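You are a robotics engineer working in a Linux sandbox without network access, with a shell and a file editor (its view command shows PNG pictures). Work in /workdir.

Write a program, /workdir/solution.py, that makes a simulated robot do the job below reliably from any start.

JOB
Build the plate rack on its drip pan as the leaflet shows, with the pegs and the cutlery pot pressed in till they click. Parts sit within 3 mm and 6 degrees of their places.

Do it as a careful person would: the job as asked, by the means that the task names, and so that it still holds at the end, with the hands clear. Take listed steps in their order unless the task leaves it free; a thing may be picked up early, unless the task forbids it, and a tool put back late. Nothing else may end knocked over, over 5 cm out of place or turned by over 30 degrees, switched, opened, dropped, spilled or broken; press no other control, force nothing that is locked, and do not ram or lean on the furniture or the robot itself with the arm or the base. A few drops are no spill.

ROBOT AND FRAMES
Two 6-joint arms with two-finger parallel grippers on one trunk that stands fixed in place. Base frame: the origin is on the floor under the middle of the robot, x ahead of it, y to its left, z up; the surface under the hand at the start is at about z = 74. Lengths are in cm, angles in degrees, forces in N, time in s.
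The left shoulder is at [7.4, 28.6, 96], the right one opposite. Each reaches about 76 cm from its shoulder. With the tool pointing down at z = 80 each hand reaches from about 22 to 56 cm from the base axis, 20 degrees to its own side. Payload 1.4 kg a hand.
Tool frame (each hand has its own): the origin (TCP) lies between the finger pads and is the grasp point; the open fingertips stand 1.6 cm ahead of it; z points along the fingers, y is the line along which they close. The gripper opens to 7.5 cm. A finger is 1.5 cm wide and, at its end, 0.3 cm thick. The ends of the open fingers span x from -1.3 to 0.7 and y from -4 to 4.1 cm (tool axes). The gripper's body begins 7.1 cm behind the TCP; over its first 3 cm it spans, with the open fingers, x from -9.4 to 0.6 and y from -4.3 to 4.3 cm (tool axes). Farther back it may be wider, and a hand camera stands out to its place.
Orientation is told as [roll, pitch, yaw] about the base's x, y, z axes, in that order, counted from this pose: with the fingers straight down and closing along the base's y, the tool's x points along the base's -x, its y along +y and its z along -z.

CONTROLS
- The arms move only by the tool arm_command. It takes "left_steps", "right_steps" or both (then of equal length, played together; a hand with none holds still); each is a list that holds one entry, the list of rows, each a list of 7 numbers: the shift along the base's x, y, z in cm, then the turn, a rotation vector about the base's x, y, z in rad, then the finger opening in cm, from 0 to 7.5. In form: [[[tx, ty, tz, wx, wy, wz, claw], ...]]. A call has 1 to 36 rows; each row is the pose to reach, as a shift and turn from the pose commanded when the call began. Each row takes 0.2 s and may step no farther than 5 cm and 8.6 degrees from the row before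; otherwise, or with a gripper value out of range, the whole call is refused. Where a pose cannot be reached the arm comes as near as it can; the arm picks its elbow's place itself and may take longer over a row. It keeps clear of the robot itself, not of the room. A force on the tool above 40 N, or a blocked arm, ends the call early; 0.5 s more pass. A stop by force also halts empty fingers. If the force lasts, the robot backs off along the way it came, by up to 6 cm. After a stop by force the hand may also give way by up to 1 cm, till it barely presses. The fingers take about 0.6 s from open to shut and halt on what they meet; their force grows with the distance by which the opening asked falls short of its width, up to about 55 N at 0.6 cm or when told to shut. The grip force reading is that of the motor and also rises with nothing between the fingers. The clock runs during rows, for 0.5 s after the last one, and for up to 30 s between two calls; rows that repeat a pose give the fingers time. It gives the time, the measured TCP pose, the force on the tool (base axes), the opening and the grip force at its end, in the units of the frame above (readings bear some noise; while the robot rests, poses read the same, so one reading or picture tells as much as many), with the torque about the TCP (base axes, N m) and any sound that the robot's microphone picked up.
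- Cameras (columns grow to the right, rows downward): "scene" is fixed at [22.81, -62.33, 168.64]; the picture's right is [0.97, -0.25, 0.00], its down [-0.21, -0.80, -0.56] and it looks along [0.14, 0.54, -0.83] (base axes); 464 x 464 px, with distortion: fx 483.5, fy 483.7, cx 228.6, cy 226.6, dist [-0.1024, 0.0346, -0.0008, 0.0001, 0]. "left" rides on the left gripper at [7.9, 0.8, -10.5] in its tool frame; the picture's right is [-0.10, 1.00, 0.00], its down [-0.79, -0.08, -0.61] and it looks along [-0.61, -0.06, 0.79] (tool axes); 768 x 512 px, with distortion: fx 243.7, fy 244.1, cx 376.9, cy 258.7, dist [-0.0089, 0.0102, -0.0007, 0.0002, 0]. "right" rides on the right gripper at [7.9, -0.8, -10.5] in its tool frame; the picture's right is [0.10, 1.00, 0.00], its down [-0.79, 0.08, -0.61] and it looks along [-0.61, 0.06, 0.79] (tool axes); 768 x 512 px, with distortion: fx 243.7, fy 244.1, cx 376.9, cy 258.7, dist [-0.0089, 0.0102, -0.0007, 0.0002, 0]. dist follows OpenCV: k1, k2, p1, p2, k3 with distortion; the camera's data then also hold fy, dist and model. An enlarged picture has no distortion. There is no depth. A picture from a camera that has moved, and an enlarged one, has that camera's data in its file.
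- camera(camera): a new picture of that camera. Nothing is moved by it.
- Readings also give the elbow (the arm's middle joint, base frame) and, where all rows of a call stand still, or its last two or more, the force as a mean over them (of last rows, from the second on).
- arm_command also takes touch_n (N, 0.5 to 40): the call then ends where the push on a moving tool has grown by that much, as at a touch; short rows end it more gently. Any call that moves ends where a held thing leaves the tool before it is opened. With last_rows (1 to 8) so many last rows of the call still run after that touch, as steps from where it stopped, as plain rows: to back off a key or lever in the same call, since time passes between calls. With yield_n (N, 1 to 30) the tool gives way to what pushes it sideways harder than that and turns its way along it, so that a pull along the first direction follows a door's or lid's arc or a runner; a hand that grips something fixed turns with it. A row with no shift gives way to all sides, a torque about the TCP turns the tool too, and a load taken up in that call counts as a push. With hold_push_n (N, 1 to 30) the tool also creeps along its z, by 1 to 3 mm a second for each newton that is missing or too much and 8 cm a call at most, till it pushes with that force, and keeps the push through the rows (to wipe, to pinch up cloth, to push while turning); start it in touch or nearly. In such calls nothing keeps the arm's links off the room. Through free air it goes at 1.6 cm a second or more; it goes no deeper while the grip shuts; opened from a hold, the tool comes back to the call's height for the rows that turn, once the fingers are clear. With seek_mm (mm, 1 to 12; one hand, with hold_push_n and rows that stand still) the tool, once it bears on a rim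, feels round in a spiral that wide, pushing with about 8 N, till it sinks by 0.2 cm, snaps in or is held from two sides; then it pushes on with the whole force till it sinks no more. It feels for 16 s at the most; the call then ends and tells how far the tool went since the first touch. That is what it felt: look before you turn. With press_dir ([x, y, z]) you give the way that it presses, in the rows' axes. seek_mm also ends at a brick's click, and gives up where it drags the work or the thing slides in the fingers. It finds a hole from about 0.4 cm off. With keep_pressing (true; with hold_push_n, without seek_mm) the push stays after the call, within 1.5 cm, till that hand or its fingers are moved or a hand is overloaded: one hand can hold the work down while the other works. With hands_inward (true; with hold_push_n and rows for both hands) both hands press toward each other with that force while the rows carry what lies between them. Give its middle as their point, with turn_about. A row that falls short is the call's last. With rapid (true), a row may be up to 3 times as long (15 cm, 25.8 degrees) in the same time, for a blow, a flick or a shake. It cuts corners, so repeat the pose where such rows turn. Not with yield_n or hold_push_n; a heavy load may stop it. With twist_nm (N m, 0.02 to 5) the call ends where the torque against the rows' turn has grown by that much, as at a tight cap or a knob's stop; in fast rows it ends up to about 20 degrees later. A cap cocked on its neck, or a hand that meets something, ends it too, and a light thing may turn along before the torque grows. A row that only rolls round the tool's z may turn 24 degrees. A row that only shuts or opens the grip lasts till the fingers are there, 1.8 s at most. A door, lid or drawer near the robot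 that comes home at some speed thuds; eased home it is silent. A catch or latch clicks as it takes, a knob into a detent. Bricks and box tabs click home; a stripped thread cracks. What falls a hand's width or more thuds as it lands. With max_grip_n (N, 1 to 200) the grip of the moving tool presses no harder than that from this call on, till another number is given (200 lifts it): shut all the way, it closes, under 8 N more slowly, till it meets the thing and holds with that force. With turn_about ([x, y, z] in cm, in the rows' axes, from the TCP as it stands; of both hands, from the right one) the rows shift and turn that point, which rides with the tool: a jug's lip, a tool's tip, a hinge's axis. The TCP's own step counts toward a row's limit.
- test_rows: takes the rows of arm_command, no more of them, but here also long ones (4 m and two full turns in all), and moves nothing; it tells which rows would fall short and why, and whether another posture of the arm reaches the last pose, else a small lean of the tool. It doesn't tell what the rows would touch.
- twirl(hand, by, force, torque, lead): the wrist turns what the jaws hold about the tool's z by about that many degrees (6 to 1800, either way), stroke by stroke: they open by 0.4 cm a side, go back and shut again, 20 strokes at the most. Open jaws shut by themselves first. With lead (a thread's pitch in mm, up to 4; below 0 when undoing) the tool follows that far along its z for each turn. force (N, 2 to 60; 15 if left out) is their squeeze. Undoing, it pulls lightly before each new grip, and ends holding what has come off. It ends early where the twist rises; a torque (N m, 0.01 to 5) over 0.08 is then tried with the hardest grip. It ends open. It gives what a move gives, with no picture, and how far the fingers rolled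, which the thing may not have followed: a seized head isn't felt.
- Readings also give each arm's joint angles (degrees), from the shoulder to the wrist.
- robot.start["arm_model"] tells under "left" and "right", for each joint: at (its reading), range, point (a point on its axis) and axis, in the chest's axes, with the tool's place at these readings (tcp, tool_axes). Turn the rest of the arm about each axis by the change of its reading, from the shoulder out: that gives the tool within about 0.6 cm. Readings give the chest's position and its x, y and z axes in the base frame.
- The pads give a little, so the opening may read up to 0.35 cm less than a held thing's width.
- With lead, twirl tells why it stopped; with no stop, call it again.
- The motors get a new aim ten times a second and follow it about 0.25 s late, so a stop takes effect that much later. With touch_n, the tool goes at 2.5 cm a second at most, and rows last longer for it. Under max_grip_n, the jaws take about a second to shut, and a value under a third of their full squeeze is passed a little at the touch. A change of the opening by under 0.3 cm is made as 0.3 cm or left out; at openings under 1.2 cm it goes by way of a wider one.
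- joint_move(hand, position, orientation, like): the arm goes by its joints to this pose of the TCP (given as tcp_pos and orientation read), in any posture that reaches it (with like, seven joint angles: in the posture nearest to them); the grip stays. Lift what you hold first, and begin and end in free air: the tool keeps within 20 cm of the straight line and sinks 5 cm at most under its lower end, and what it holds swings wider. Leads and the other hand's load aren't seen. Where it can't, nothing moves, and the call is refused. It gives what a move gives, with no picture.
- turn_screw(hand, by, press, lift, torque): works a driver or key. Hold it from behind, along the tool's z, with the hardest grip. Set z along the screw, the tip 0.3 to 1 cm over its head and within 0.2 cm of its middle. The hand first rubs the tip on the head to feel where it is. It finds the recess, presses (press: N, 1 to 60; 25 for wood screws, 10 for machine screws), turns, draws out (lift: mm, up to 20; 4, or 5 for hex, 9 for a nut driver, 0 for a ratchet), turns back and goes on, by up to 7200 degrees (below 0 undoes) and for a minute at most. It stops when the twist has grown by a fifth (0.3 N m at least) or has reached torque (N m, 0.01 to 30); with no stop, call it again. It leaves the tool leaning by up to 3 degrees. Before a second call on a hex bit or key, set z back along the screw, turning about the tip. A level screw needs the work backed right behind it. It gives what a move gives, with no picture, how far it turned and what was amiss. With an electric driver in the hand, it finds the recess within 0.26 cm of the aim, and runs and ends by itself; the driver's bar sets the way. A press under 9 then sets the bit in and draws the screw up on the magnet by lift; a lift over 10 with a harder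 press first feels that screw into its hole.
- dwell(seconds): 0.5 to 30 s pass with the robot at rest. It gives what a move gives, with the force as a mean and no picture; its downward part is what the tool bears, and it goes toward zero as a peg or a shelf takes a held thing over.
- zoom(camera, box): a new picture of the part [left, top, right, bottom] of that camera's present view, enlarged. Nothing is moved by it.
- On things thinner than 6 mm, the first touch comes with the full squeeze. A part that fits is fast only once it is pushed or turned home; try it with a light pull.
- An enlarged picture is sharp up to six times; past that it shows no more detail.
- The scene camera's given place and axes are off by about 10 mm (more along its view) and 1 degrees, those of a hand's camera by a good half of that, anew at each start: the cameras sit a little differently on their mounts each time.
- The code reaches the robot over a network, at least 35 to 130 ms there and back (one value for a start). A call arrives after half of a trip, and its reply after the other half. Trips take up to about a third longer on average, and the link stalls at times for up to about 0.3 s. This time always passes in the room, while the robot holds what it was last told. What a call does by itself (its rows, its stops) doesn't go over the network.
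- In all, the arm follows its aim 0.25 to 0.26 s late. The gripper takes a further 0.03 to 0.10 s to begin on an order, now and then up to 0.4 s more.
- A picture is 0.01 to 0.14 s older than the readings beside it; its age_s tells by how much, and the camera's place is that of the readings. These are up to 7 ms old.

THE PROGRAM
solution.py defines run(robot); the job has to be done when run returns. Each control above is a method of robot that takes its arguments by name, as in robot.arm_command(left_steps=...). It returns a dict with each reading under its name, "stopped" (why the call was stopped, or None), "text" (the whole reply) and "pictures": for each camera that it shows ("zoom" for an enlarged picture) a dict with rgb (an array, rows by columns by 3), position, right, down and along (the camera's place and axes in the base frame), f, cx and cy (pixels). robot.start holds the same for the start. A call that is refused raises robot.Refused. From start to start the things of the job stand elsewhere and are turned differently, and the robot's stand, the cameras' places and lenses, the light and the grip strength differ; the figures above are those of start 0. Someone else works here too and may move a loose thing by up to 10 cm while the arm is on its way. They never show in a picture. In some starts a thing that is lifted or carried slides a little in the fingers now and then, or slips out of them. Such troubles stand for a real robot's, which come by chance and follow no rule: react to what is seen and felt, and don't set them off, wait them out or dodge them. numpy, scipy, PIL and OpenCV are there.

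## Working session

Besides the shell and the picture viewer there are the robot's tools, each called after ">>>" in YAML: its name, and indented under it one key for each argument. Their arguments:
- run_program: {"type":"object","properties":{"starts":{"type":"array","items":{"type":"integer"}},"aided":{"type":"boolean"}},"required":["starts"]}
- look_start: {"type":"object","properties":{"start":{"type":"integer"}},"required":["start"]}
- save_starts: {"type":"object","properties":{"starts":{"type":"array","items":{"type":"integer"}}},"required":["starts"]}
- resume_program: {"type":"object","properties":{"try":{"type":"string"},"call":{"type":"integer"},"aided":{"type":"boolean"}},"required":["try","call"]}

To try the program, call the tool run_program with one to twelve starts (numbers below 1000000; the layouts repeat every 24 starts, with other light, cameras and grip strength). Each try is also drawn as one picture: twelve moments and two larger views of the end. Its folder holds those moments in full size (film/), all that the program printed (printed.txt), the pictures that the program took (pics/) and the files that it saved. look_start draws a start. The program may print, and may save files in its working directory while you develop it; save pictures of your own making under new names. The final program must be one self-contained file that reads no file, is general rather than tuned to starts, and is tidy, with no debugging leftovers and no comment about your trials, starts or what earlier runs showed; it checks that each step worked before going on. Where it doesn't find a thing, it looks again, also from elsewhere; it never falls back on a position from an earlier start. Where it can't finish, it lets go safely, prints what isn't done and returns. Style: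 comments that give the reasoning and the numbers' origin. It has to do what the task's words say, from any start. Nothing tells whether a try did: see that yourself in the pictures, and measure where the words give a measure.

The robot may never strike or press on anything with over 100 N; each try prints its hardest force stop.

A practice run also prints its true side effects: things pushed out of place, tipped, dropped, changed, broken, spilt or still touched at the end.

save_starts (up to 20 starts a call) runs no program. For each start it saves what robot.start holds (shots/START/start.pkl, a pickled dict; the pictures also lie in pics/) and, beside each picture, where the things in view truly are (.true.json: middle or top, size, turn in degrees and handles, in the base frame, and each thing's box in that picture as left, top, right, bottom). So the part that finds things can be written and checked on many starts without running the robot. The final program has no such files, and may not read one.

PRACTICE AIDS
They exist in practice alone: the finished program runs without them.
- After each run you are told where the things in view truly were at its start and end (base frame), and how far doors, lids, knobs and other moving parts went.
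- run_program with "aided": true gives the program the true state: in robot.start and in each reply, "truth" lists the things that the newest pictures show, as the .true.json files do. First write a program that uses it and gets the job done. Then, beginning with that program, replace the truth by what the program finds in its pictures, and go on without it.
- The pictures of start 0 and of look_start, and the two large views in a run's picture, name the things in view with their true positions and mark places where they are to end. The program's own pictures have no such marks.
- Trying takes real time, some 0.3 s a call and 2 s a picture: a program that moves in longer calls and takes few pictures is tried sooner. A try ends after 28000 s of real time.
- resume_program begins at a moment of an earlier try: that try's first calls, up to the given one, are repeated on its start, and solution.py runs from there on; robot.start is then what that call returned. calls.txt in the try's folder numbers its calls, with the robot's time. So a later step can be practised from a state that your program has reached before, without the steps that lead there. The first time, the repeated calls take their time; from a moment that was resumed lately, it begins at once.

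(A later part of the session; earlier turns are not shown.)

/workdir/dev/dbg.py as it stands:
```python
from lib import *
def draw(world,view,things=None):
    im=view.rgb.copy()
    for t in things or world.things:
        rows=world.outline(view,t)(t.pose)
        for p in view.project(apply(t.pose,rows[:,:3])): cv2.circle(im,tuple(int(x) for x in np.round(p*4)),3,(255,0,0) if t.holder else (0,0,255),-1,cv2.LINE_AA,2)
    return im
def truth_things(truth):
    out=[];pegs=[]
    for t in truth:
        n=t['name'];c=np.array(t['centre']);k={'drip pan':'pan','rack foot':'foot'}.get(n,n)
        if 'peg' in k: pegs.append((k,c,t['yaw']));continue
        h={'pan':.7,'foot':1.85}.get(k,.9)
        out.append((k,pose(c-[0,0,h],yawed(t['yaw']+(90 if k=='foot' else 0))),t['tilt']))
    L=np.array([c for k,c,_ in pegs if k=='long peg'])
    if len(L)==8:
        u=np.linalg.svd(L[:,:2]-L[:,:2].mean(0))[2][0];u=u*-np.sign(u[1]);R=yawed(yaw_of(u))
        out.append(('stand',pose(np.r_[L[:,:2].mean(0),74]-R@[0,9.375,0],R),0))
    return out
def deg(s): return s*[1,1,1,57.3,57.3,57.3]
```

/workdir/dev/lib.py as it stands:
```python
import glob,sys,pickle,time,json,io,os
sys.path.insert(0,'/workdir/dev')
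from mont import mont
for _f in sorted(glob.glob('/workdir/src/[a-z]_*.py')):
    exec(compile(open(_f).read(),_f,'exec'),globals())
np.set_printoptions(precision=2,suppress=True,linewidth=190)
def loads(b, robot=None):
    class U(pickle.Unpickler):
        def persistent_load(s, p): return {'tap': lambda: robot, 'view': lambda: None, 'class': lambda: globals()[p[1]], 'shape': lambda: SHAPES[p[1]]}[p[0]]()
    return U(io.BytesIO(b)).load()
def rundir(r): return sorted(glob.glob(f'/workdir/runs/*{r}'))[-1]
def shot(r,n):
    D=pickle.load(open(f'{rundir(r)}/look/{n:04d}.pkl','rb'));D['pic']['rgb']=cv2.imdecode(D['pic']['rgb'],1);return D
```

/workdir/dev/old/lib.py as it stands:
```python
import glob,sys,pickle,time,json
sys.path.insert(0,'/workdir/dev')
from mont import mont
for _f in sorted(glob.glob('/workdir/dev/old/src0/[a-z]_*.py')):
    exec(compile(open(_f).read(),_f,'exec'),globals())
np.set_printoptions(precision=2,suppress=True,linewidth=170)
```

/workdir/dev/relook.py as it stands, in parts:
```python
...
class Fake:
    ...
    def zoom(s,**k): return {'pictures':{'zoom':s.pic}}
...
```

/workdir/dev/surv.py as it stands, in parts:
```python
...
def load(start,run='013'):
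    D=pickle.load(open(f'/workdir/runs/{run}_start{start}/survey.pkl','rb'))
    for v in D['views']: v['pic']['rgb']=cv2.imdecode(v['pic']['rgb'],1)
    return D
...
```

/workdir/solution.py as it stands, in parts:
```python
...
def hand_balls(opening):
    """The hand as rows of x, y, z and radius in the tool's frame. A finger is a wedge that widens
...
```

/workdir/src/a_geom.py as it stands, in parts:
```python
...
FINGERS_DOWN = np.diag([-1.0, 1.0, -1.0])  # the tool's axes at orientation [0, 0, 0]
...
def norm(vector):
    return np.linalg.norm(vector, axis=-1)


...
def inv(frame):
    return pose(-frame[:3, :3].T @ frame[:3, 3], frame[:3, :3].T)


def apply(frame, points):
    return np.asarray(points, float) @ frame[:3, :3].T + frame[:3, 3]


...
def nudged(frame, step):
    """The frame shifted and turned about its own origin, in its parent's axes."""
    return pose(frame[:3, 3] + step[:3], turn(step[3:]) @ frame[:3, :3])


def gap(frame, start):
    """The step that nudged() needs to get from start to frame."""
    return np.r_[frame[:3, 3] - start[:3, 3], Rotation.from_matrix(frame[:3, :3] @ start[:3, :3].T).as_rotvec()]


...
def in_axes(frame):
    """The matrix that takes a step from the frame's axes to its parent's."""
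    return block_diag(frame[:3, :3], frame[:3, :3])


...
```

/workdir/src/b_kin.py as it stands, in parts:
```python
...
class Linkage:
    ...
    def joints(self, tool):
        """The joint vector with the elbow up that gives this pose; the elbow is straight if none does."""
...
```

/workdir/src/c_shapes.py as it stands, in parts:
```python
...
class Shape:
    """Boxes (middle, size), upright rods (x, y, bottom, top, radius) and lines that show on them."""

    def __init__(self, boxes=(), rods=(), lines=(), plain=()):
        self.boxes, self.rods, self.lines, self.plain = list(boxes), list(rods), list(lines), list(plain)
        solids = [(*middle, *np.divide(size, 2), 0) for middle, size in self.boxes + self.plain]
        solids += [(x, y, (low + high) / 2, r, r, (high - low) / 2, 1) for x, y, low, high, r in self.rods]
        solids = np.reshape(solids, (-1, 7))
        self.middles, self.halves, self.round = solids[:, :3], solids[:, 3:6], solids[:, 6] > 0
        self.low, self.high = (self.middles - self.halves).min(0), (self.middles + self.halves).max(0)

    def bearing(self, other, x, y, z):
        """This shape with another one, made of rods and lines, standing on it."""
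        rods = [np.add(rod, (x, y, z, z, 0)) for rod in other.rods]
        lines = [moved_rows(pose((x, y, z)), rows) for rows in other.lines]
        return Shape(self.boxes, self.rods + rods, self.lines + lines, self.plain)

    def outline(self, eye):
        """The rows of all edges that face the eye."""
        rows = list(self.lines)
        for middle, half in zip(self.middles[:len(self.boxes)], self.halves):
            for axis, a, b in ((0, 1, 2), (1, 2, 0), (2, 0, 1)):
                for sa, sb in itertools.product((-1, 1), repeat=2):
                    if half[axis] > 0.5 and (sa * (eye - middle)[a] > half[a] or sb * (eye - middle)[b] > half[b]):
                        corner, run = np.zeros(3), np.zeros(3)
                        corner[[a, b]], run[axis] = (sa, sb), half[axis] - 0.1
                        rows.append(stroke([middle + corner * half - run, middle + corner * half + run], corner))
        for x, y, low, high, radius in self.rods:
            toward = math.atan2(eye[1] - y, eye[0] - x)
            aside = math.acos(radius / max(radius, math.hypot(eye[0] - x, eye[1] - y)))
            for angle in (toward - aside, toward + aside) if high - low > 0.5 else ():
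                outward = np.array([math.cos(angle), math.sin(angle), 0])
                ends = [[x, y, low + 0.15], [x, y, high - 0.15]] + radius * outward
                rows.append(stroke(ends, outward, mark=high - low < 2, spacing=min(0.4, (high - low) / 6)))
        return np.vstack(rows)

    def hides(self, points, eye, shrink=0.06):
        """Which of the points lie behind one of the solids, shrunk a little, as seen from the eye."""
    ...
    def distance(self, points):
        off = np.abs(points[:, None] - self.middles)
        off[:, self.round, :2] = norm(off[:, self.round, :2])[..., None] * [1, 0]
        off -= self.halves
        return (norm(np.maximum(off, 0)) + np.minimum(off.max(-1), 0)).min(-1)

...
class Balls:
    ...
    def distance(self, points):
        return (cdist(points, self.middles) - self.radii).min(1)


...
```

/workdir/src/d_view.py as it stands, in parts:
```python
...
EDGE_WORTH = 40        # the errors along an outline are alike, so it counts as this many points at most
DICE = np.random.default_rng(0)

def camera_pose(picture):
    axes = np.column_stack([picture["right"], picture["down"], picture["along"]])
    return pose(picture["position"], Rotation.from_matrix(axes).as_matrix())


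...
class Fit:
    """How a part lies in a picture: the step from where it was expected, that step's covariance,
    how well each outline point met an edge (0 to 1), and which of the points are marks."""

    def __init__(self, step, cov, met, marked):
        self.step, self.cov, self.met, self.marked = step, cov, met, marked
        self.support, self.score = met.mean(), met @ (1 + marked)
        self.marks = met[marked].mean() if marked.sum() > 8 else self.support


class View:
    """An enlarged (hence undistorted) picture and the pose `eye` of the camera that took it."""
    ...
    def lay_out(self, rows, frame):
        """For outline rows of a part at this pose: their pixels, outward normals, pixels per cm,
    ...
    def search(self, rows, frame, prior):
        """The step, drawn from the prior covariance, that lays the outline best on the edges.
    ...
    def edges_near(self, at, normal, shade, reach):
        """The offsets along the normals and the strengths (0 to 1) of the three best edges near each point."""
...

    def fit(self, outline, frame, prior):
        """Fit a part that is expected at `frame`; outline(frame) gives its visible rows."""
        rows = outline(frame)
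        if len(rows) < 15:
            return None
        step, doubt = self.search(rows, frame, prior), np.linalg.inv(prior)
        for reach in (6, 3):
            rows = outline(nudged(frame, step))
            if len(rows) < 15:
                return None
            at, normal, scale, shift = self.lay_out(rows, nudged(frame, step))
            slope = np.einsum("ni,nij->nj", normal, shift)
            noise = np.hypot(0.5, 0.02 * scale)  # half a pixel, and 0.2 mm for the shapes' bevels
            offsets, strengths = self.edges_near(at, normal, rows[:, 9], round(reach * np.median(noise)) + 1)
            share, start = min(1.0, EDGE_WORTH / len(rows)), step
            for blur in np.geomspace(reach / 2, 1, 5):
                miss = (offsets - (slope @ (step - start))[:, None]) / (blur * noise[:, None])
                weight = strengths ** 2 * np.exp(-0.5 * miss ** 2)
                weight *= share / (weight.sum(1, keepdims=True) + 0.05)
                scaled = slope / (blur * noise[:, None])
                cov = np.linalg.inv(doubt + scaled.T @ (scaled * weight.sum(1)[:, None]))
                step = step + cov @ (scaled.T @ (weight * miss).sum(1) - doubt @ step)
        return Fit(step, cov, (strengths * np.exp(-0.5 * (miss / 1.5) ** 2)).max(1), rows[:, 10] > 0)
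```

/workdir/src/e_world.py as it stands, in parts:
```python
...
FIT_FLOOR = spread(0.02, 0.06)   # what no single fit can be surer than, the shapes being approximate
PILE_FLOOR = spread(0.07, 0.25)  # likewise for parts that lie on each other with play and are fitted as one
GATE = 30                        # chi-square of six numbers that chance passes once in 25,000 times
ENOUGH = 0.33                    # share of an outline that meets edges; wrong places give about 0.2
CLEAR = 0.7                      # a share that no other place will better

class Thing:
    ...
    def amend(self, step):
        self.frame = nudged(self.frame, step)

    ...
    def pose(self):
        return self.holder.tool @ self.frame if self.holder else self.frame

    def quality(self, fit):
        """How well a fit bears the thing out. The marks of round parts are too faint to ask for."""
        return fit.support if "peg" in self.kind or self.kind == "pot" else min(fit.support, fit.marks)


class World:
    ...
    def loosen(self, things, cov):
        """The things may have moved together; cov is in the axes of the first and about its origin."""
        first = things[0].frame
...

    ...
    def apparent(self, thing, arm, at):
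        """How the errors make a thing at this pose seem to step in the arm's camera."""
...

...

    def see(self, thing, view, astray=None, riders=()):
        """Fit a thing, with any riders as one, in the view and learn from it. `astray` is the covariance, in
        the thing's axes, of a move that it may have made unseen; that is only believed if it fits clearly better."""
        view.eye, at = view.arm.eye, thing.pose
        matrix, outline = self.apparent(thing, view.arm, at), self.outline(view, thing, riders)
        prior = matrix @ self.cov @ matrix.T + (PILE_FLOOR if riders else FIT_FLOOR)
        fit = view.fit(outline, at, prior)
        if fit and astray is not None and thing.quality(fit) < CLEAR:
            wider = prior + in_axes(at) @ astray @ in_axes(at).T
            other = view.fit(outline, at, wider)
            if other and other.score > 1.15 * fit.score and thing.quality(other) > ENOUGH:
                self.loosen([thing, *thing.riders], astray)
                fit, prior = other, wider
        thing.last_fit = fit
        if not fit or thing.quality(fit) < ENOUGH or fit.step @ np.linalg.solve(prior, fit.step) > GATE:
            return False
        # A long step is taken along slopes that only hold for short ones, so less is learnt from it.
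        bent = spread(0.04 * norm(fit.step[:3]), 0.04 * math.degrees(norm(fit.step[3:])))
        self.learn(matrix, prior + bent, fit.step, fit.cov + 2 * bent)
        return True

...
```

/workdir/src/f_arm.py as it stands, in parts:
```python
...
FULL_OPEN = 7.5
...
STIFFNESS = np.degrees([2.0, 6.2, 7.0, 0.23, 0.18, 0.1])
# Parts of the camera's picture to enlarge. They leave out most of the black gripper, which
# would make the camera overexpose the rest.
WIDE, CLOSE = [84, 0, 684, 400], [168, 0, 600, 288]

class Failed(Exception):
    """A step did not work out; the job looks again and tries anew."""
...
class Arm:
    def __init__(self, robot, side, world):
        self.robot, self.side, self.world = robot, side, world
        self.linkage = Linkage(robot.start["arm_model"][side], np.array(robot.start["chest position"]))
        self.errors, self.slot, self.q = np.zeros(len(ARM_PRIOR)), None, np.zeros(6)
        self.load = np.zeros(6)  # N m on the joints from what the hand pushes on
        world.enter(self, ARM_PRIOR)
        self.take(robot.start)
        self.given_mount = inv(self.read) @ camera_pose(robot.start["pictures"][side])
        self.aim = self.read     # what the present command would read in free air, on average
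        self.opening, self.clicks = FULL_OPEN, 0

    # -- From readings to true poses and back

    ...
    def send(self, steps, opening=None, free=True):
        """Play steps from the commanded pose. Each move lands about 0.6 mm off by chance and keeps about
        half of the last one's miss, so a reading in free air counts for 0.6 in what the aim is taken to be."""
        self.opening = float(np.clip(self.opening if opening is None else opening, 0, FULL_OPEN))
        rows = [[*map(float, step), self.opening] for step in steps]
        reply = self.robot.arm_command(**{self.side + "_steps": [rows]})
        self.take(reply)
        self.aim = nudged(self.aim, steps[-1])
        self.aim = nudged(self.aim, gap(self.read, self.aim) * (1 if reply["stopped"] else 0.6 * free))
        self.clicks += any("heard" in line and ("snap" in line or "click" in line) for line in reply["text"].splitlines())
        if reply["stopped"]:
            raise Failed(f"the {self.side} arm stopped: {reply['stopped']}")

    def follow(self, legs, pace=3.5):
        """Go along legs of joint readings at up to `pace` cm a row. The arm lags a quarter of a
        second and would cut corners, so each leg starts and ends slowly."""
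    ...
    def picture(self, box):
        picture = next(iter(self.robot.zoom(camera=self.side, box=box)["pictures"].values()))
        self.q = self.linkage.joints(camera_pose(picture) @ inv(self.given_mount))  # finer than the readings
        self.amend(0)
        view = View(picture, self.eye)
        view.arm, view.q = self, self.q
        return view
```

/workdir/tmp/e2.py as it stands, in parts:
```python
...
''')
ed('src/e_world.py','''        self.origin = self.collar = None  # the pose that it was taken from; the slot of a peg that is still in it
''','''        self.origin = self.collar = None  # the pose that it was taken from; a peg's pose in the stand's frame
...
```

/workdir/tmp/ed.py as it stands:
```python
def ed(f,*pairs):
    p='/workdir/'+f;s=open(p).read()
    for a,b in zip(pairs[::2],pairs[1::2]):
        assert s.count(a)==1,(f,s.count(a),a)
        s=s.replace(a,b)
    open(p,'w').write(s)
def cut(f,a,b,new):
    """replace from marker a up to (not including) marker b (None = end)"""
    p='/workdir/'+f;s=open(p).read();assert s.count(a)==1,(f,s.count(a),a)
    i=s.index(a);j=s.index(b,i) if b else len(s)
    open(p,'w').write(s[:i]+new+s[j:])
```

```bash
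cd /workdir && dev/lg 016_start0 40 94 | grep -v "look" | cut -c1-170; cat > tmp/t1.py <<'E'
import sys;sys.path.insert(0,'/workdir/dev')
from dbg import *
S=np.array([(-0.2,s*6.1,1.7,0.5) for s in(-1,1)]+[(-6.8,s*2.1,-3.2,5.0) for s in(-1,1)]+[(-1.2,s*4.7,-2.3,2.5) for s in(-1,1)]+[(9.1,0,-7.6,3.0)])
def dist(T):
    p=apply(T,S[:,:3])[:,[0,2]]-[16,80];return norm(np.maximum(p,0))+np.minimum(p.max(1),0)-S[:,3]
for d in sorted(glob.glob('/workdir/runs/01[3-6]_*/calls.pkl')):
    C=pickle.load(open(d,'rb'));k=0
    for i,(n,a,o) in enumerate(C,1):
        if n!='arm_command': continue
        s=list(a)[0].split('_')[0];T=pose(o[s+'_tcp_pos'],Rotation.from_euler('xyz',o[s+'_orientation'],degrees=True).as_matrix()@FINGERS_DOWN);e=dist(T)
        if (e.min()<0.3 or 'out of reach' in o['text']) and k<16: k+=1;print(d[14:24],i,s,o[s+'_tcp_pos'],o[s+'_orientation'],o[s+'_grip_width'],e.argmin(),round(e.min(),1),'SHORT' if 'out of reach' in o['text'] else '')
E
python tmp/t1.py
```

```text
   survey -> ..  
  find pan True [32.4  5.3 74. ]z[ 0. -0.  1.] yaw 178 cpu 7
  find stand True [ 35.1 -30.8  74. ]z[0. 0. 1.] yaw -90 cpu 13
  find green rail True [36.9 51.4 74.5]z[0.02 0.02 1.  ] yaw -152 cpu 6
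  find plain rail True [35.2 32.8 74.7]z[ 0.   -0.01  1.  ] yaw -0 cpu 6
  find plain rail True [35.2 38.4 74.7]z[-0.    0.01  1.  ] yaw -0 cpu 6
  find foot True [31.2 27.4 74.6]z[0. 0. 1.] yaw -0 cpu 6
  find foot True [31.1 22.1 74.5]z[ 0.   -0.01  1.  ] yaw -0 cpu 5
  find pot True [ 61.1 -32.2  76.7]z[-0.92 -0.4  -0.02] yaw 20 cpu 2
[40] t48 fetch left foot
[40] t48 choose left foot
   choose -> (left foot [0.  0.  2.2]z[ 0.17  0.   -0.98])  
[40] t48 pick left foot [0.  0.  2.2]z[ 0.17  0.   -0.98]
   pick -> None inhand [-0.   -0.01 -0.19 -0.31  0.38  0.09] w 2.33 
   fetch -> foot  
[47] t86 fit left foot foot
  [50] STOP/SOUND None ["left hand out of reach, approached as far as the arm can: row 5 (row 5: the arm would meet the robot's body; short by 0.9 cm and 0.0 degrees)"]
  [52] steer [ 0.02 -0.09  2.4 ] -> [ 0.06 -0.07  0.93] F [-0.3 -0.6  0.5] play -0.14
  [54] steer [-0.02 -0.05  0.9 ] -> [-0.03 -0.01  0.42] F [-0.4  0.   0.4] play -0.14
  [56] steer [-0.13 -0.02  0.41] -> [-0.02 -0.04  0.29] F [-1.2  0.3  1.2] play -0.14
  [58] steer [-0.12 -0.04  0.28] -> [-0.01 -0.03  0.15] F [-1.5 -0.1  0. ] play -0.14
  [60] steer [-0.12 -0.06  0.14] -> [-0.01 -0.08  0.  ] F [-0.2  0.3  0.7] play -0.14
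   line_up -> None [[-0.12, -0.07, 0.99], [-0.07, -0.07, 1.01]] tilt 0.2 F [-0.2  0.3  0.7] 
  [62] steer* [-0.1  -0.08  0.95] -> [-0.04  0.1   0.42] F [-0.9  3.  19.5] play -0.14
   lower -> False [[-0.15, 0.03, 0.53], [-0.14, 0.03, 0.56]] tilt 0.3 F [-0.9  3.  19.5] 
  [64] STOP/SOUND None ["left hand out of reach, approached as far as the arm can: row 2 (row 2: the arm would meet the robot's body; short by 0.3 cm and 0.0 degrees)"]
  [64] steer [ 0.    0.   -0.47] -> [ 0.12 -0.02 -0.42] F [-0.2 -1.5 11.8] play -0.14
   back_off -> None [[-0.01, 0.0, 0.61], [-0.03, 0.0, 0.57]] tilt 0.3 F [-0.2 -1.5 11.8] 
  [66] steer [-0.14  0.03 -0.44] -> [ 0.02  0.02 -0.39] F [ 0.5 -2.   1.2] play -0.14
  [68] steer [-0.14  0.04 -0.42] -> [-0.05  0.04 -0.3 ] F [-1.  -0.5 -1.7] play -0.14
  [70] steer [-0.14  0.06 -0.33] -> [-0.03 -0.07 -0.17] F [ 0.5  0.2 -2.1] play -0.14
  [72] steer [-0.1  -0.04 -0.17] -> [ 0.02  0.01 -0.  ] F [ 0.3 -0.6 -2. ] play -0.14
   line_up -> None [[-0.09, -0.02, 1.02], [-0.09, -0.02, 0.99]] tilt 0.1 F [ 0.3 -0.6 -2. ] 
  [74] steer* [-0.09 -0.02  0.95] -> [ 0.07 -0.12  0.28] F [-0.6  1.   4.9] play -0.14
  [75] steer* [ 0.07 -0.12  0.61] -> [ 0.06 -0.11  0.48] F [-0.9  0.1 14. ] play -0.04
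   lower -> False [[-0.03, -0.18, 0.36], [-0.02, -0.18, 0.2]] tilt 0.6 F [-0.9  0.1 14. ] 
  [77] steer [ 0.    0.   -0.82] -> [0.02 0.01 0.12] F [ 0.1 -0.2 -1.8] play -0.14
   back_off -> None [[-0.03, -0.18, 1.48], [0.02, -0.18, 1.12]] tilt 1.3 F [ 0.1 -0.2 -1.8] 
  [79] steer [-0.23 -0.06  0.16] -> [-0.   -0.16  0.21] F [-1.1  1.7 -0.1] play -0.14
  [81] steer [-0.12 -0.19  0.21] -> [-0.08  0.    0.07] F [-0.3 -0.3 -0.3] play -0.14
  [83] steer [-0.21  0.    0.08] -> [-0.05  0.08 -0.04] F [-1.   1.3  0.4] play -0.14
  [85] steer [-0.14  0.09 -0.05] -> [-0.01  0.04 -0.03] F [ 0.5 -1.2 -0.5] play -0.14
  [87] steer [-0.11  0.07 -0.05] -> [-0.03 -0.03 -0.05] F [ 1.8 -1.   0.5] play -0.14
   line_up -> None [[0.02, 0.0, 0.94], [0.09, -0.0, 0.97]] tilt 0.1 F [ 1.8 -1.   0.5] 
  [89] steer* [-0.11  0.01  0.9 ] -> [-0.   -0.02  0.12] F [0.8 0.2 1.1] play -0.14
  [90] steer* [-0.   -0.02  0.45] -> [0.14 0.04 0.2 ] F [-2.2  2.5  8.7] play 0.13
   lower -> True [[0.11, -0.05, -0.06], [0.15, -0.05, 0.04]] tilt 0.6 F [-2.2  2.5  8.7] 
   accept -> None [[0.09, -0.06, -0.02], [0.11, -0.06, 0.01]] tilt 0.2 F  
   fit -> None [[0.09, -0.06, -0.02], [0.11, -0.06, 0.01]] tilt 0.2 F  cpu 5
[94] t128 fetch right foot
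[94] t128 choose right foot
   choose -> (left foot [0.  0.  2.2]z[ 0.17  0.   -0.98])  
[94] t128 pick left foot [0.  0.  2.2]z[ 0.17  0.   -0.98]
016_start0 50 left [19.93, 6.28, 80.04] [-3.6, -9.0, -85.1] 2.33 0 -1.7 SHORT
016_start0 52 left [19.95, 6.36, 78.54] [-3.7, -9.2, -85.3] 2.33 0 -2.7 
016_start0 54 left [19.82, 6.38, 78.07] [-4.2, -9.3, -85.6] 2.33 0 -2.8 
016_start0 56 left [19.83, 6.35, 77.94] [-4.1, -9.3, -85.6] 2.33 0 -2.8 
016_start0 58 left [19.84, 6.34, 77.81] [-4.1, -9.5, -85.5] 2.33 0 -2.8 
016_start0 60 left [19.84, 6.3, 77.66] [-4.1, -9.5, -85.5] 2.33 0 -2.8 
016_start0 62 left [19.81, 6.48, 77.13] [-4.7, -9.4, -85.2] 2.33 0 -2.9 
016_start0 64 left [19.81, 6.45, 77.18] [-4.6, -9.5, -85.2] 2.33 0 -2.9 SHORT
016_start0 66 left [19.85, 6.42, 77.24] [-4.6, -9.6, -85.2] 2.33 0 -2.8 
016_start0 68 left [19.82, 6.41, 77.35] [-4.3, -10.0, -85.3] 2.33 0 -2.8 
016_start0 70 left [19.85, 6.28, 77.51] [-4.2, -10.2, -85.3] 2.33 0 -2.8 
016_start0 72 left [19.88, 6.35, 77.69] [-4.2, -10.2, -85.3] 2.33 0 -2.8 
016_start0 74 left [19.94, 6.24, 77.02] [-4.2, -10.4, -85.3] 2.33 0 -2.7 
016_start0 75 left [19.89, 6.23, 76.88] [-4.2, -10.4, -85.4] 2.33 4 -2.8 
016_start0 77 left [19.84, 6.25, 77.84] [-4.2, -10.3, -85.5] 2.33 0 -2.8 
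016_start0 79 left [19.97, 6.17, 77.89] [-4.4, -9.4, -85.4] 2.33 0 -2.7 
016_start5 63 right [21.43, 14.92, 84.18] [-2.1, -11.4, 76.2] 4.09 1 1.8 SHORT
016_start5 67 right [20.74, 15.8, 82.28] [-2.1, -11.5, 77.4] 4.09 1 -0.1 SHORT
016_start5 69 right [20.74, 15.79, 82.27] [-2.1, -11.5, 77.4] 4.09 1 -0.1 SHORT
016_start5 70 right [20.74, 15.79, 82.27] [-2.1, -11.5, 77.4] 4.09 1 -0.1 SHORT
016_start5 71 right [20.72, 15.81, 82.15] [-2.1, -11.4, 77.4] 0.0 1 -0.2 
016_start5 72 right [20.73, 15.8, 82.16] [-2.1, -11.4, 77.4] 1.99 1 -0.2 
016_start5 110 right [21.32, 15.24, 84.3] [-2.0, -11.2, 76.2] 4.09 1 2.0 SHORT
016_start5 114 right [20.64, 15.94, 82.34] [-2.3, -11.5, 77.5] 4.09 1 -0.0 SHORT
016_start5 116 right [20.63, 15.94, 82.33] [-2.3, -11.4, 77.5] 4.09 1 -0.0 SHORT
016_start5 117 right [20.63, 15.93, 82.33] [-2.3, -11.4, 77.5] 4.09 1 -0.0 SHORT
016_start5 118 right [20.69, 15.93, 82.24] [-2.3, -11.4, 77.4] 0.0 1 -0.1 
016_start5 119 right [20.73, 16.02, 82.26] [-2.3, -11.5, 77.6] 1.99 1 -0.1 
016_start5 156 right [21.32, 12.93, 84.21] [-1.1, -11.5, 75.6] 4.09 1 2.0 SHORT
016_start5 160 right [20.36, 13.7, 82.71] [-0.7, -11.6, 76.9] 4.09 1 0.5 SHORT
016_start5 162 right [20.36, 13.7, 82.71] [-0.7, -11.6, 76.9] 4.09 1 0.5 SHORT
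016_start5 163 right [20.36, 13.71, 82.71] [-0.7, -11.6, 76.9] 4.09 1 0.5 SHORT
```

```bash
cd /workdir && cat solution.py | head -60; python - <<'E'
import pickle
R=pickle.load(open('/workdir/tmp/R.pkl','rb'));print(type(R),len(R));print(R[0])
E
```

```text
import itertools
import math

import cv2
import numpy as np
from scipy import ndimage
from scipy.linalg import block_diag
from scipy.sparse.csgraph import dijkstra
from scipy.spatial.distance import cdist
from scipy.spatial.transform import Rotation

# ---------------------------------------------------------------------------------------------
# Poses are 4 x 4 matrices (cm). A step is a shift and a rotation vector (rad), six numbers.
# ---------------------------------------------------------------------------------------------

UP = np.array([0.0, 0.0, 1.0])
FINGERS_DOWN = np.diag([-1.0, 1.0, -1.0])  # the tool's axes at orientation [0, 0, 0]


def pose(position=(0, 0, 0), rotation=None):
    out = np.eye(4)
    out[:3, 3] = position
    if rotation is not None:
        out[:3, :3] = rotation
    return out


def turn(vector):
    return cv2.Rodrigues(np.array(vector, float))[0]


def yawed(degrees):
    return turn([0, 0, math.radians(degrees)])


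def yaw_of(vector):
    return math.degrees(math.atan2(vector[1], vector[0]))


def wrap(degrees, period=360):
    return (degrees + period / 2) % period - period / 2


def norm(vector):
    return np.linalg.norm(vector, axis=-1)


def unit(vector):
    return vector / (norm(vector)[..., None] + 1e-12)


def angle_between(a, b):
    return math.degrees(math.atan2(norm(np.cross(a, b)), np.dot(a, b)))


def inv(frame):
    return pose(-frame[:3, :3].T @ frame[:3, 3], frame[:3, :3].T)


def apply(frame, points):
<class 'list'> 150
(np.float64(7.45168444225663), 'l', array([21.7       , 24.10729272, 95.        ]), array([ 0.45, -2.15,  1.4 ,  0.2 ]), array([22.58865377, 23.69189333, 23.00147762]), array([-11.63110109,  18.52375728]), array([ 0.44244492, -0.3160774 , -0.83924822]), array([-0.68289129,  0.48784943, -0.54374849]), array([[-0.68289129,  0.58129337,  0.44244492, 21.7       ],
       [ 0.48784943,  0.81369405, -0.3160774 , 24.10729272],
       [-0.54374849,  0.        , -0.83924822, 95.        ],
       [ 0.        ,  0.        ,  0.        ,  1.        ]]), array([-0.24047142, -0.80877014,  2.48234858,  0.92633216, -0.20300101,
        0.32330055]))
```

```bash
cd /workdir && tail -42 solution.py; cat > tmp/t1.py <<'E'
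import sys;sys.path.insert(0,'/workdir/dev')
from dbg import *
R=pickle.load(open('/workdir/tmp/R.pkl','rb'))
def dist(T,S):
    p=apply(T,S[:,:3])[:,[0,2]]-[16,80];return norm(np.maximum(p,0))+np.minimum(p.max(1),0)-S[:,3]
for w in (2.3,4,7.5):
    S=hand_balls(w);e=np.array([dist(r[8],S).min() for r in R if r[2][2]<87]);print(w,len(e),np.percentile(e,[5,25,50,75,95]))
S=hand_balls(4)
for r in R:
    if r[2][2]<87: e=dist(r[8],S);print(r[1],r[2],'z',r[8][:3,2],'y',r[8][:3,1],S[e.argmin()],round(e.min(),1))
E
python tmp/t1.py | head -70
```

```text
                self.park(arm)
        self.doubtful = [place for place in self.places if place not in shown]

    def sits(self, place, seen):
        if not place.pressed:
            return place.thing in seen and norm(self.offsets(place, place.thing)).max() < TOLERANCE
        part = Thing(place.kind, self.goal(place))
        fit = self.view.fit(self.world.outline(self.view, part), part.frame, spread(0.05, 1))
        return fit is not None and fit.support > ENOUGH


def run(robot):
    job = Job(robot)
    built = job.insist("looking round", job.plan, 3) and all(
        job.insist(place.name, lambda: job.fill(place), ATTEMPTS) for place in job.places)
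    if not job.insist("clearing off", job.clear_off, 3):
        print("Not done: the hands could not be taken clear.")
    if not built:
        print("Not done:", ", ".join(place.name for place in job.places if not place.thing) or "the whole rack")
    elif not job.insist("the last look", job.inspect, 2) or job.doubtful:
        print("All parts were fitted, but not seen in place at the end:", ", ".join(place.name for place in job.doubtful) or "the rack")
    else:
        print("The rack is built.")
import pickle,time
def run(robot):
    job=Job(robot);out=[];rng=np.random.default_rng(1);t0=time.time()
    for arm in job.arms:
        s=-math.copysign(1,arm.linkage.base[1])
        job.park(job.other(arm));job.travel(arm,tool_pose([32,-8*s,97],35*s,15))
        n=0
        while n<110 and time.time()-t0<400:
            y,z=s*rng.uniform(-45,22),rng.choice([76.3,76.3,78,82,88,95])
            az=yaw_of(np.array([22,y])-arm.linkage.base[:2]);T=tool_pose([29.5,y,z],az+rng.uniform(-100,100),rng.uniform(-25,45))
            path=np.array([pose((-.5*k,0,0))@T for k in range(34)])
            sl=arm.linkage.slack(arm.linkage.joints(path))
            if sl[:14].min()<3: continue
            rows=[[*map(float,gap(p,arm.aim)),4.0] for p in [raised(T,6),*path]]
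            try: r=robot.test_rows(**{arm.side+'_steps':[rows]})
            except robot.Refused as e: print('refused',e);n+=1;continue
            n+=1;out.append((arm.side,path,sl,r['text']))
            if n<3: print(r['text'][:700])
    pickle.dump((out,{k:v for k,v in robot.start.items() if k!='pictures'}),open('probe.pkl','wb'))
2.3 128 [-0.49  1.76  3.3   3.98  4.92]
4 128 [-0.54  1.65  2.8   3.55  4.43]
7.5 128 [-0.73  0.9   1.68  2.47  3.71]
r [22.1  -3.15 78.  ] z [-0.09 -0.33 -0.94] y [-0.97  0.25  0.  ] [-0.3   2.92 -4.2   0.93] 3.2
l [23.3  30.98 78.  ] z [ 0.    0.07 -1.  ] y [ 1.   -0.05  0.  ] [-6.93 -3.   -4.93  1.05] 3.6
r [22.8  -4.58 78.  ] z [ 0.01  0.09 -1.  ] y [-1.    0.07  0.  ] [-0.3   2.92 -4.2   0.93] 3.5
l [23.   24.69 76.3 ] z [-0.   -0.06 -1.  ] y [ 1.   -0.03  0.  ] [-3.6  -3.25 -5.6   1.25] 3.0
r [ 23.7  -20.31  76.3 ] z [-0.22  0.53 -0.82] y [-0.92 -0.38  0.  ] [-4.    2.6  -2.8   0.65] 4.1
r [ 24.8  -20.32  76.3 ] z [-0.13  0.3  -0.94] y [-0.91 -0.41  0.  ] [-5.47  2.8  -3.87  0.85] 4.1
r [23.7  12.76 76.3 ] z [-0.21  0.53 -0.82] y [-0.93 -0.36  0.  ] [-4.    2.6  -2.8   0.65] 4.1
r [23.5 10.1 76.3] z [ 0. -0. -1.] y [-1.   -0.09  0.  ] [-8.4   3.2  -6.    1.25] 3.0
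l [23.1  25.81 76.3 ] z [ 0.07  0.34 -0.94] y [-0.98  0.21  0.  ] [-0.6   3.25 -5.8   1.25] 2.9
l [23.5  34.91 76.3 ] z [-0.01  0.08 -1.  ] y [-0.99 -0.1   0.  ] [-6.93  3.   -4.93  1.05] 3.2
l [25.5  -3.23 78.  ] z [ 0.05  0.16 -0.99] y [ 0.95 -0.31  0.  ] [-8.4  -3.2  -6.    1.25] 3.1
l [25.1   3.44 76.3 ] z [-0.02 -0.05 -1.  ] y [ 0.95 -0.32  0.  ] [-8.4  -3.2  -6.    1.25] 3.1
l [23.1  -0.66 78.  ] z [ 0.08 -0.41 -0.91] y [0.98 0.19 0.  ] [-0.3  -2.92 -4.2   0.93] 3.5
r [ 22.8  -27.21  76.3 ] z [ 0.01 -0.4  -0.92] y [-1.   -0.01  0.  ] [-8.4   3.2  -8.    1.35] 2.1
l [22.5  -1.32 82.  ] z [-0.02 -0.66 -0.75] y [ 1.   -0.02  0.  ] [ 0.45 -2.15  1.4   0.2 ] 4.2
r [25.4 10.  76.3] z [-0.21  0.27 -0.94] y [-0.78 -0.62  0.  ] [-6.93  3.   -4.93  1.05] 4.2
l [23.3   7.34 78.  ] z [ 0.11 -0.49 -0.86] y [0.98 0.22 0.  ] [  8.5   0.  -11.3   2.4] 3.2
r [ 23.1  -34.89  78.  ] z [ 0.08 -0.34 -0.94] y [0.97 0.23 0.  ] [-0.3  -2.92 -4.2   0.93] 3.6
r [ 22.7  -30.42  76.3 ] z [ 0.03 -0.14 -0.99] y [0.97 0.23 0.  ] [-0.6  -3.25 -5.8   1.25] 2.8
l [23.   16.35 76.3 ] z [-0.3  -0.61 -0.74] y [ 0.9  -0.44  0.  ] [-4.   -2.6  -2.8   0.65] 3.7
l [20.4 28.7 82. ] z [-0.2   0.27 -0.94] y [0.8 0.6 0. ] [ 0.45 -2.15  1.4   0.2 ] 2.1
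l [24.8  16.78 78.  ] z [-0.16 -0.29 -0.94] y [ 0.88 -0.48  0.  ] [-5.47 -2.8  -3.87  0.85] 4.8
r [ 26.8 -20.8  78. ] z [ 0.18 -0.38 -0.91] y [-0.91 -0.42  0.  ] [-8.4   3.2  -8.    1.35] 2.3
r [22.4   2.69 82.  ] z [-0.    0.54 -0.84] y [-1. -0.  0.] [0.45 2.15 1.4  0.2 ] 4.1
r [26.6  -6.11 82.  ] z [ 0.08 -0.15 -0.99] y [-0.87 -0.48  0.  ] [-8.4   3.2  -6.    1.25] 6.0
l [22.5   8.94 82.  ] z [ 0.03 -0.5  -0.86] y [1.   0.06 0.  ] [ 0.45 -2.15  1.4   0.2 ] 4.2
l [22.8  42.85 76.3 ] z [-0.09  0.49 -0.87] y [-0.98 -0.18  0.  ] [-0.6   3.25 -5.8   1.25] 3.1
l [22.9  41.54 78.  ] z [-0.1   0.52 -0.85] y [-0.98 -0.2   0.  ] [-2.   2.8 -3.4  0.8] 3.8
r [ 22.1  -30.78  76.3 ] z [-0.06  0.18 -0.98] y [0.95 0.32 0.  ] [-0.3  -2.92 -4.2   0.93] 2.8
l [23.   18.09 82.  ] z [ 0.12 -0.55 -0.83] y [0.98 0.21 0.  ] [ 0.39 -2.21  0.67  0.25] 4.8
l [23.4   8.74 78.  ] z [-0.17 -0.46 -0.87] y [ 0.94 -0.35  0.  ] [-3.   -2.4  -1.5   0.45] 4.1
r [27.   12.86 78.  ] z [-0.07  0.06 -1.  ] y [-0.62 -0.79  0.  ] [-8.4   3.2  -6.    1.25] 4.3
r [ 21.6  -30.65  76.3 ] z [-0.13  0.32 -0.94] y [0.92 0.39 0.  ] [-0.3  -2.92 -4.2   0.93] 2.6
l [28.6   3.31 78.  ] z [ 0.21  0.21 -0.96] y [ 0.7  -0.72  0.  ] [-8.4  -3.2  -6.    1.25] 2.3
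l [21.9  38.77 82.  ] z [-0.   -0.02 -1.  ] y [-0.98  0.18  0.  ] [0.45 2.15 1.4  0.2 ] 3.5
r [26.8  13.37 78.  ] z [-0.1   0.08 -0.99] y [-0.6 -0.8  0. ] [-6.93  3.   -4.93  1.05] 4.4
l [22.   33.04 82.  ] z [-0.    0.12 -0.99] y [1.   0.03 0.  ] [ 0.45 -2.15  1.4   0.2 ] 3.7
l [22.7  43.56 78.  ] z [ 0.09 -0.34 -0.94] y [-0.96 -0.27  0.  ] [-8.4   3.2  -6.    1.25] -0.1
l [ 22.   -11.11  82.  ] z [-0.01 -0.25 -0.97] y [ 1.   -0.03  0.  ] [ 0.45 -2.15  1.4   0.2 ] 3.7
l [23.8  18.78 82.  ] z [ 0.02  0.1  -1.  ] y [ 0.97 -0.23  0.  ] [-1.96 -2.3  -0.34  0.35] 5.2
r [ 22.5  -23.66  78.  ] z [ 0.01  0.01 -1.  ] y [-0.94  0.35  0.  ] [ 0.   2.6 -2.6  0.6] 3.5
l [29.2   2.12 76.3 ] z [ 0.3   0.17 -0.94] y [ 0.49 -0.87  0.  ] [-8.4  -3.2  -8.    1.35] 1.2
r [ 18.7  -43.67  82.  ] z [-0.39 -0.11 -0.92] y [-0.27  0.96  0.  ] [0.45 2.15 1.4  0.2 ] 1.3
r [19.   -8.54 82.  ] z [-0.25  0.11 -0.96] y [0.4  0.92 0.  ] [ 0.45 -2.15  1.4   0.2 ] 1.4
l [18.9 41.5 82. ] z [-0.25  0.1  -0.96] y [0.37 0.93 0.  ] [ 0.45 -2.15  1.4   0.2 ] 1.4
l [28.2  39.64 78.  ] z [ 0.36  0.38 -0.85] y [-0.72  0.69  0.  ] [  8.5   0.  -11.3   2.4] 2.1
r [26.6  14.95 78.  ] z [-0.04  0.01 -1.  ] y [-0.21 -0.98  0.  ] [-8.4   3.2  -6.    1.25] 3.5
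l [24.3  5.5 78. ] z [-0.33 -0.18 -0.93] y [ 0.47 -0.88  0.  ] [-5.47 -2.8  -3.87  0.85] 4.4
l [25.3  40.82 76.3 ] z [ 0.26  0.5  -0.82] y [-0.89  0.46  0.  ] [  8.5   0.  -11.3   2.4] 0.8
l [17.8  38.03 82.  ] z [-0.26 -0.02 -0.96] y [-0.09  1.    0.  ] [0.45 2.15 1.4  0.2 ] 0.9
r [21.2   8.54 78.  ] z [-0.57  0.39 -0.73] y [-0.56 -0.83  0.  ] [-2.48  2.35 -0.92  0.4 ] 2.5
r [ 29.4  -25.72  76.3 ] z [ 0.36 -0.23 -0.91] y [0.53 0.85 0.  ] [  8.5   0.  -11.3   2.4] 1.7
l [23.2  19.87 76.3 ] z [ 0.14 -0.37 -0.92] y [0.93 0.36 0.  ] [  8.5   0.  -11.3   2.4] 1.9
r [ 22.5  -39.82  76.3 ] z [ 0.08  0.13 -0.99] y [-0.86  0.52  0.  ] [-0.6   3.25 -5.8   1.25] 2.9
r [ 28.5  -28.92  76.3 ] z [ 0.23 -0.13 -0.96] y [0.5  0.87 0.  ] [  8.5   0.  -11.3   2.4] 3.2
r [ 25.1  -42.63  76.3 ] z [ 0.24  0.28 -0.93] y [ 0.75 -0.66  0.  ] [-8.4  -3.2  -6.    1.25] -1.2
r [ 21.6  -40.01  82.  ] z [-0.22 -0.5  -0.84] y [ 0.91 -0.41  0.  ] [-0.4  -2.15  1.4   0.2 ] 3.2
r [ 25.7 -36.1  76.3] z [ 0.15 -0.17 -0.97] y [0.76 0.65 0.  ] [  8.5   0.  -11.3   2.4] 3.6
r [ 25.2  -33.95  76.3 ] z [ 0.13 -0.17 -0.98] y [0.78 0.62 0.  ] [  8.5   0.  -11.3   2.4] 3.7
l [ 21.1  -13.59  78.  ] z [-0.57 -0.29 -0.77] y [ 0.45 -0.89  0.  ] [-2.48 -2.35 -0.92  0.4 ] 2.5
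l [29.5   4.46 76.3 ] z [ 0.29 -0.06 -0.96] y [0.2  0.98 0.  ] [  8.5   0.  -11.3   2.4] 2.7
l [29.3 -6.9 76.3] z [ 0.28 -0.07 -0.96] y [0.25 0.97 0.  ] [  8.5   0.  -11.3   2.4] 2.8
r [22.1   3.66 82.  ] z [-0.18  0.37 -0.91] y [-0.9  -0.44  0.  ] [-0.4   2.15  1.4   0.2 ] 3.7
r [ 27.2  -11.35  76.3 ] z [ 0.17 -0.1  -0.98] y [0.5  0.86 0.  ] [  8.5   0.  -11.3   2.4] 3.6
l [28.9  38.27 78.  ] z [ 0.31  0.13 -0.94] y [-0.38  0.92  0.  ] [  8.5   0.  -11.3   2.4] 3.7
l [29.2  -8.37 78.  ] z [ 0.47 -0.31 -0.83] y [0.55 0.84 0.  ] [  8.5   0.  -11.3   2.4] 0.9
r [ 27.7  -10.31  76.3 ] z [ 0.19 -0.08 -0.98] y [0.4  0.92 0.  ] [  8.5   0.  -11.3   2.4] 3.6Exception ignored on flushing sys.stdout:
BrokenPipeError: [Errno 32] Broken pipe
```

```bash
cd /workdir && cp -r src /workdir/tmp/src_016 && cd tmp && cat > e1.py <<'E'
from ed import *
# ---- shapes
ed('src/c_shapes.py',
'''    """Boxes (middle, size), upright rods (x, y, bottom, top, radius) and lines that show on them."""

    def __init__(self, boxes=(), rods=(), lines=(), plain=()):
        self.boxes, self.rods, self.lines, self.plain = list(boxes), list(rods), list(lines), list(plain)
''','''    """Boxes (middle, size), upright rods (x, y, bottom, top, radius) and lines that show on them.
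    Plain boxes, and all above the ceiling, are in the way but give no outline."""

    def __init__(self, boxes=(), rods=(), lines=(), plain=(), ceiling=np.inf):
        self.boxes, self.rods, self.lines, self.plain = list(boxes), list(rods), list(lines), list(plain)
        self.ceiling = ceiling
''',
'''    def bearing(self, other, x, y, z):''','''    def bearing(self, other, x, y, z, ceiling=np.inf):''',
'''self.lines + lines, self.plain)''','''self.lines + lines, self.plain, ceiling)''',
'''        return np.vstack(rows)

    def hides(self, points, eye, shrink''','''        rows = np.vstack(rows)
        return rows[rows[:, 2] < self.ceiling]

    def hides(self, points, eye, shrink''')
# ---- view
ed('src/d_view.py',
'''DICE = np''','''SWELL = 0.04           # cm by which shading and blur may make a whole outline seem wider or narrower
DICE = np''',
'''    """How a part lies in a picture: the step from where it was expected, that step's covariance,
    how well each outline point met an edge (0 to 1), and which of the points are marks."""

    def __init__(self, step, cov, met, marked):
        self.step, self.cov, self.met, self.marked = step, cov, met, marked
''','''    """How a part lies in a picture: the step from where it was expected, that step's covariance and
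    chi-square, how well each outline point met an edge (0 to 1), and which of the points are marks."""

    def __init__(self, step, cov, surprise, met, marked):
        self.step, self.cov, self.surprise, self.met, self.marked = step, cov, surprise, met, marked
''')
cut('src/d_view.py','    def fit(self, outline, frame, prior):',None,'''    def fit(self, outline, frame, prior):
        """Fit a part that is expected at `frame`; outline(frame) gives its visible rows. The outline's
        swell is a seventh unknown, or else a thin part's width would pass for its distance."""
        rows = outline(frame)
        if len(rows) < 15:
            return None
        step, doubt = np.r_[self.search(rows, frame, prior), 0], np.linalg.inv(block_diag(prior, SWELL ** 2))
        for reach in (6, 3):
            start = np.r_[step[:6], 0]
            rows = outline(nudged(frame, step[:6]))
            if len(rows) < 15:
                return None
            at, normal, scale, shift = self.lay_out(rows, nudged(frame, step[:6]))
            slope = np.c_[np.einsum("ni,nij->nj", normal, shift), scale]
            noise = np.hypot(0.5, 0.02 * scale)  # half a pixel, and 0.2 mm for the shapes' bevels
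            offsets, strengths = self.edges_near(at, normal, rows[:, 9], round(reach * np.median(noise)) + 1)
            for blur in np.geomspace(reach / 2, 1, 5):
                miss = (offsets - (slope @ (step - start))[:, None]) / (blur * noise[:, None])
                weight = strengths ** 2 * np.exp(-0.5 * miss ** 2)
                weight *= min(1.0, EDGE_WORTH / len(rows)) / (weight.sum(1, keepdims=True) + 0.05)
                scaled = slope / (blur * noise[:, None])
                cov = np.linalg.inv(doubt + scaled.T @ (scaled * weight.sum(1)[:, None]))
                step = step + cov @ (scaled.T @ (weight * miss).sum(1) - doubt @ step)
        met = (strengths * np.exp(-0.5 * (miss / 1.5) ** 2)).max(1)
        return Fit(step[:6], cov[:6, :6], step[:6] @ doubt[:6, :6] @ step[:6], met, rows[:, 10] > 0)
''')
# ---- world
ed('src/e_world.py','''CLEAR = 0.7 ''','''PLAIN = 0.5                      # a share that is believed even where the thing wasn't expected
CLEAR = 0.7 ''')
cut('src/e_world.py','    def see(self, thing, view, astray=None, riders=()):','        # A long step is','''    def see(self, thing, view, astray=None, riders=(), firm=False):
        """Fit a thing, with any riders as one, in the view and learn from it. `astray` is the covariance, in
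        the thing's axes, of a move that it may have made unseen; that is only believed if it fits clearly
        better. A thing that shows plainly a little way off is taken to have crept there, unless it is `firm`."""
        view.eye, at = view.arm.eye, thing.pose
        matrix, outline = self.apparent(thing, view.arm, at), self.outline(view, thing, riders)
        prior = matrix @ self.cov @ matrix.T + (PILE_FLOOR if riders else FIT_FLOOR)
        fit = view.fit(outline, at, prior)
        if fit and astray is not None and thing.quality(fit) < CLEAR:
            wider = prior + in_axes(at) @ astray @ in_axes(at).T
            other = view.fit(outline, at, wider)
            if other and other.score > 1.15 * fit.score and thing.quality(other) > ENOUGH:
                self.loosen([thing, *riders], astray)
                fit, prior = other, wider
        thing.last_fit = fit
        if not fit or thing.quality(fit) < ENOUGH:
            return False
        if fit.surprise > GATE:
            if firm or thing.quality(fit) < PLAIN:
                return False
            crept = np.outer(fit.step, fit.step)
            self.loosen([thing, *riders], in_axes(at).T @ crept @ in_axes(at))
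            prior = prior + crept
''')
# ---- arm
ed('src/f_arm.py',
'''# Parts of the camera's picture to enlarge. They leave out most of the black gripper, which
# would make the camera overexpose the rest.
''','''# Parts of the camera's picture to enlarge: all that the gripper leaves free, and the work at the fingertips.
''',
'''        self.opening, self.clicks = FULL_OPEN, 0
''','''        self.opening, self.clicks = FULL_OPEN, 0
        self.tried = []          # tool poses that were tried for the part in hand and have not served
''',
'''        self.aim = nudged(self.aim, steps[-1])
        self.aim = nudged(self.aim, gap(self.read, self.aim) * (1 if reply["stopped"] else 0.6 * free))
''','''        miss, balked = gap(self.read, nudged(self.aim, steps[-1])), "out of reach" in reply["text"]
        self.aim = nudged(nudged(self.aim, steps[-1]), miss * (1 if reply["stopped"] or balked else 0.6 * free))
''',
'''            raise Failed(f"the {self.side} arm stopped: {reply['stopped']}")
''','''            raise Failed(f"the {self.side} arm stopped: {reply['stopped']}")
        if balked and norm(miss[:3]) > 0.5:
            raise Failed(f"the {self.side} arm fell short")
''',
'''        picture = next(iter(self.robot.zoom(camera=self.side, box=box)["pictures"].values()))
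        self.q = self.linkage.joints(camera_pose(picture) @ inv(self.given_mount))  # finer than the readings
        self.amend(0)
        view = View(picture, self.eye)
''','''        view = View(next(iter(self.robot.zoom(camera=self.side, box=box)["pictures"].values())), self.eye)
''')
E
python e1.py && cd .. && python - <<'E'
import pickle,glob
for f in sorted(glob.glob('/workdir/shots/*/start.pkl'))[:8]:
    s=pickle.load(open(f,'rb'));print(f,s['chest position'],s['arm_model']['left']['point'][0])
E
```

```text
/workdir/shots/0/start.pkl [-0.02, -0.0, 96.01] [6.0, 30.0, -4.09]
/workdir/shots/1/start.pkl [-0.0, -0.01, 96.0] [6.0, 30.0, -4.09]
/workdir/shots/10/start.pkl [-0.0, -0.01, 96.0] [6.0, 30.0, -4.09]
/workdir/shots/11/start.pkl [0.01, -0.0, 95.99] [6.0, 30.0, -4.09]
/workdir/shots/2/start.pkl [0.01, -0.01, 95.99] [6.0, 30.0, -4.09]
/workdir/shots/3/start.pkl [0.0, -0.02, 95.99] [6.0, 30.0, -4.09]
/workdir/shots/4/start.pkl [-0.0, -0.02, 96.0] [6.0, 30.0, -4.09]
/workdir/shots/5/start.pkl [-0.01, 0.0, 96.01] [6.0, 30.0, -4.09]
```

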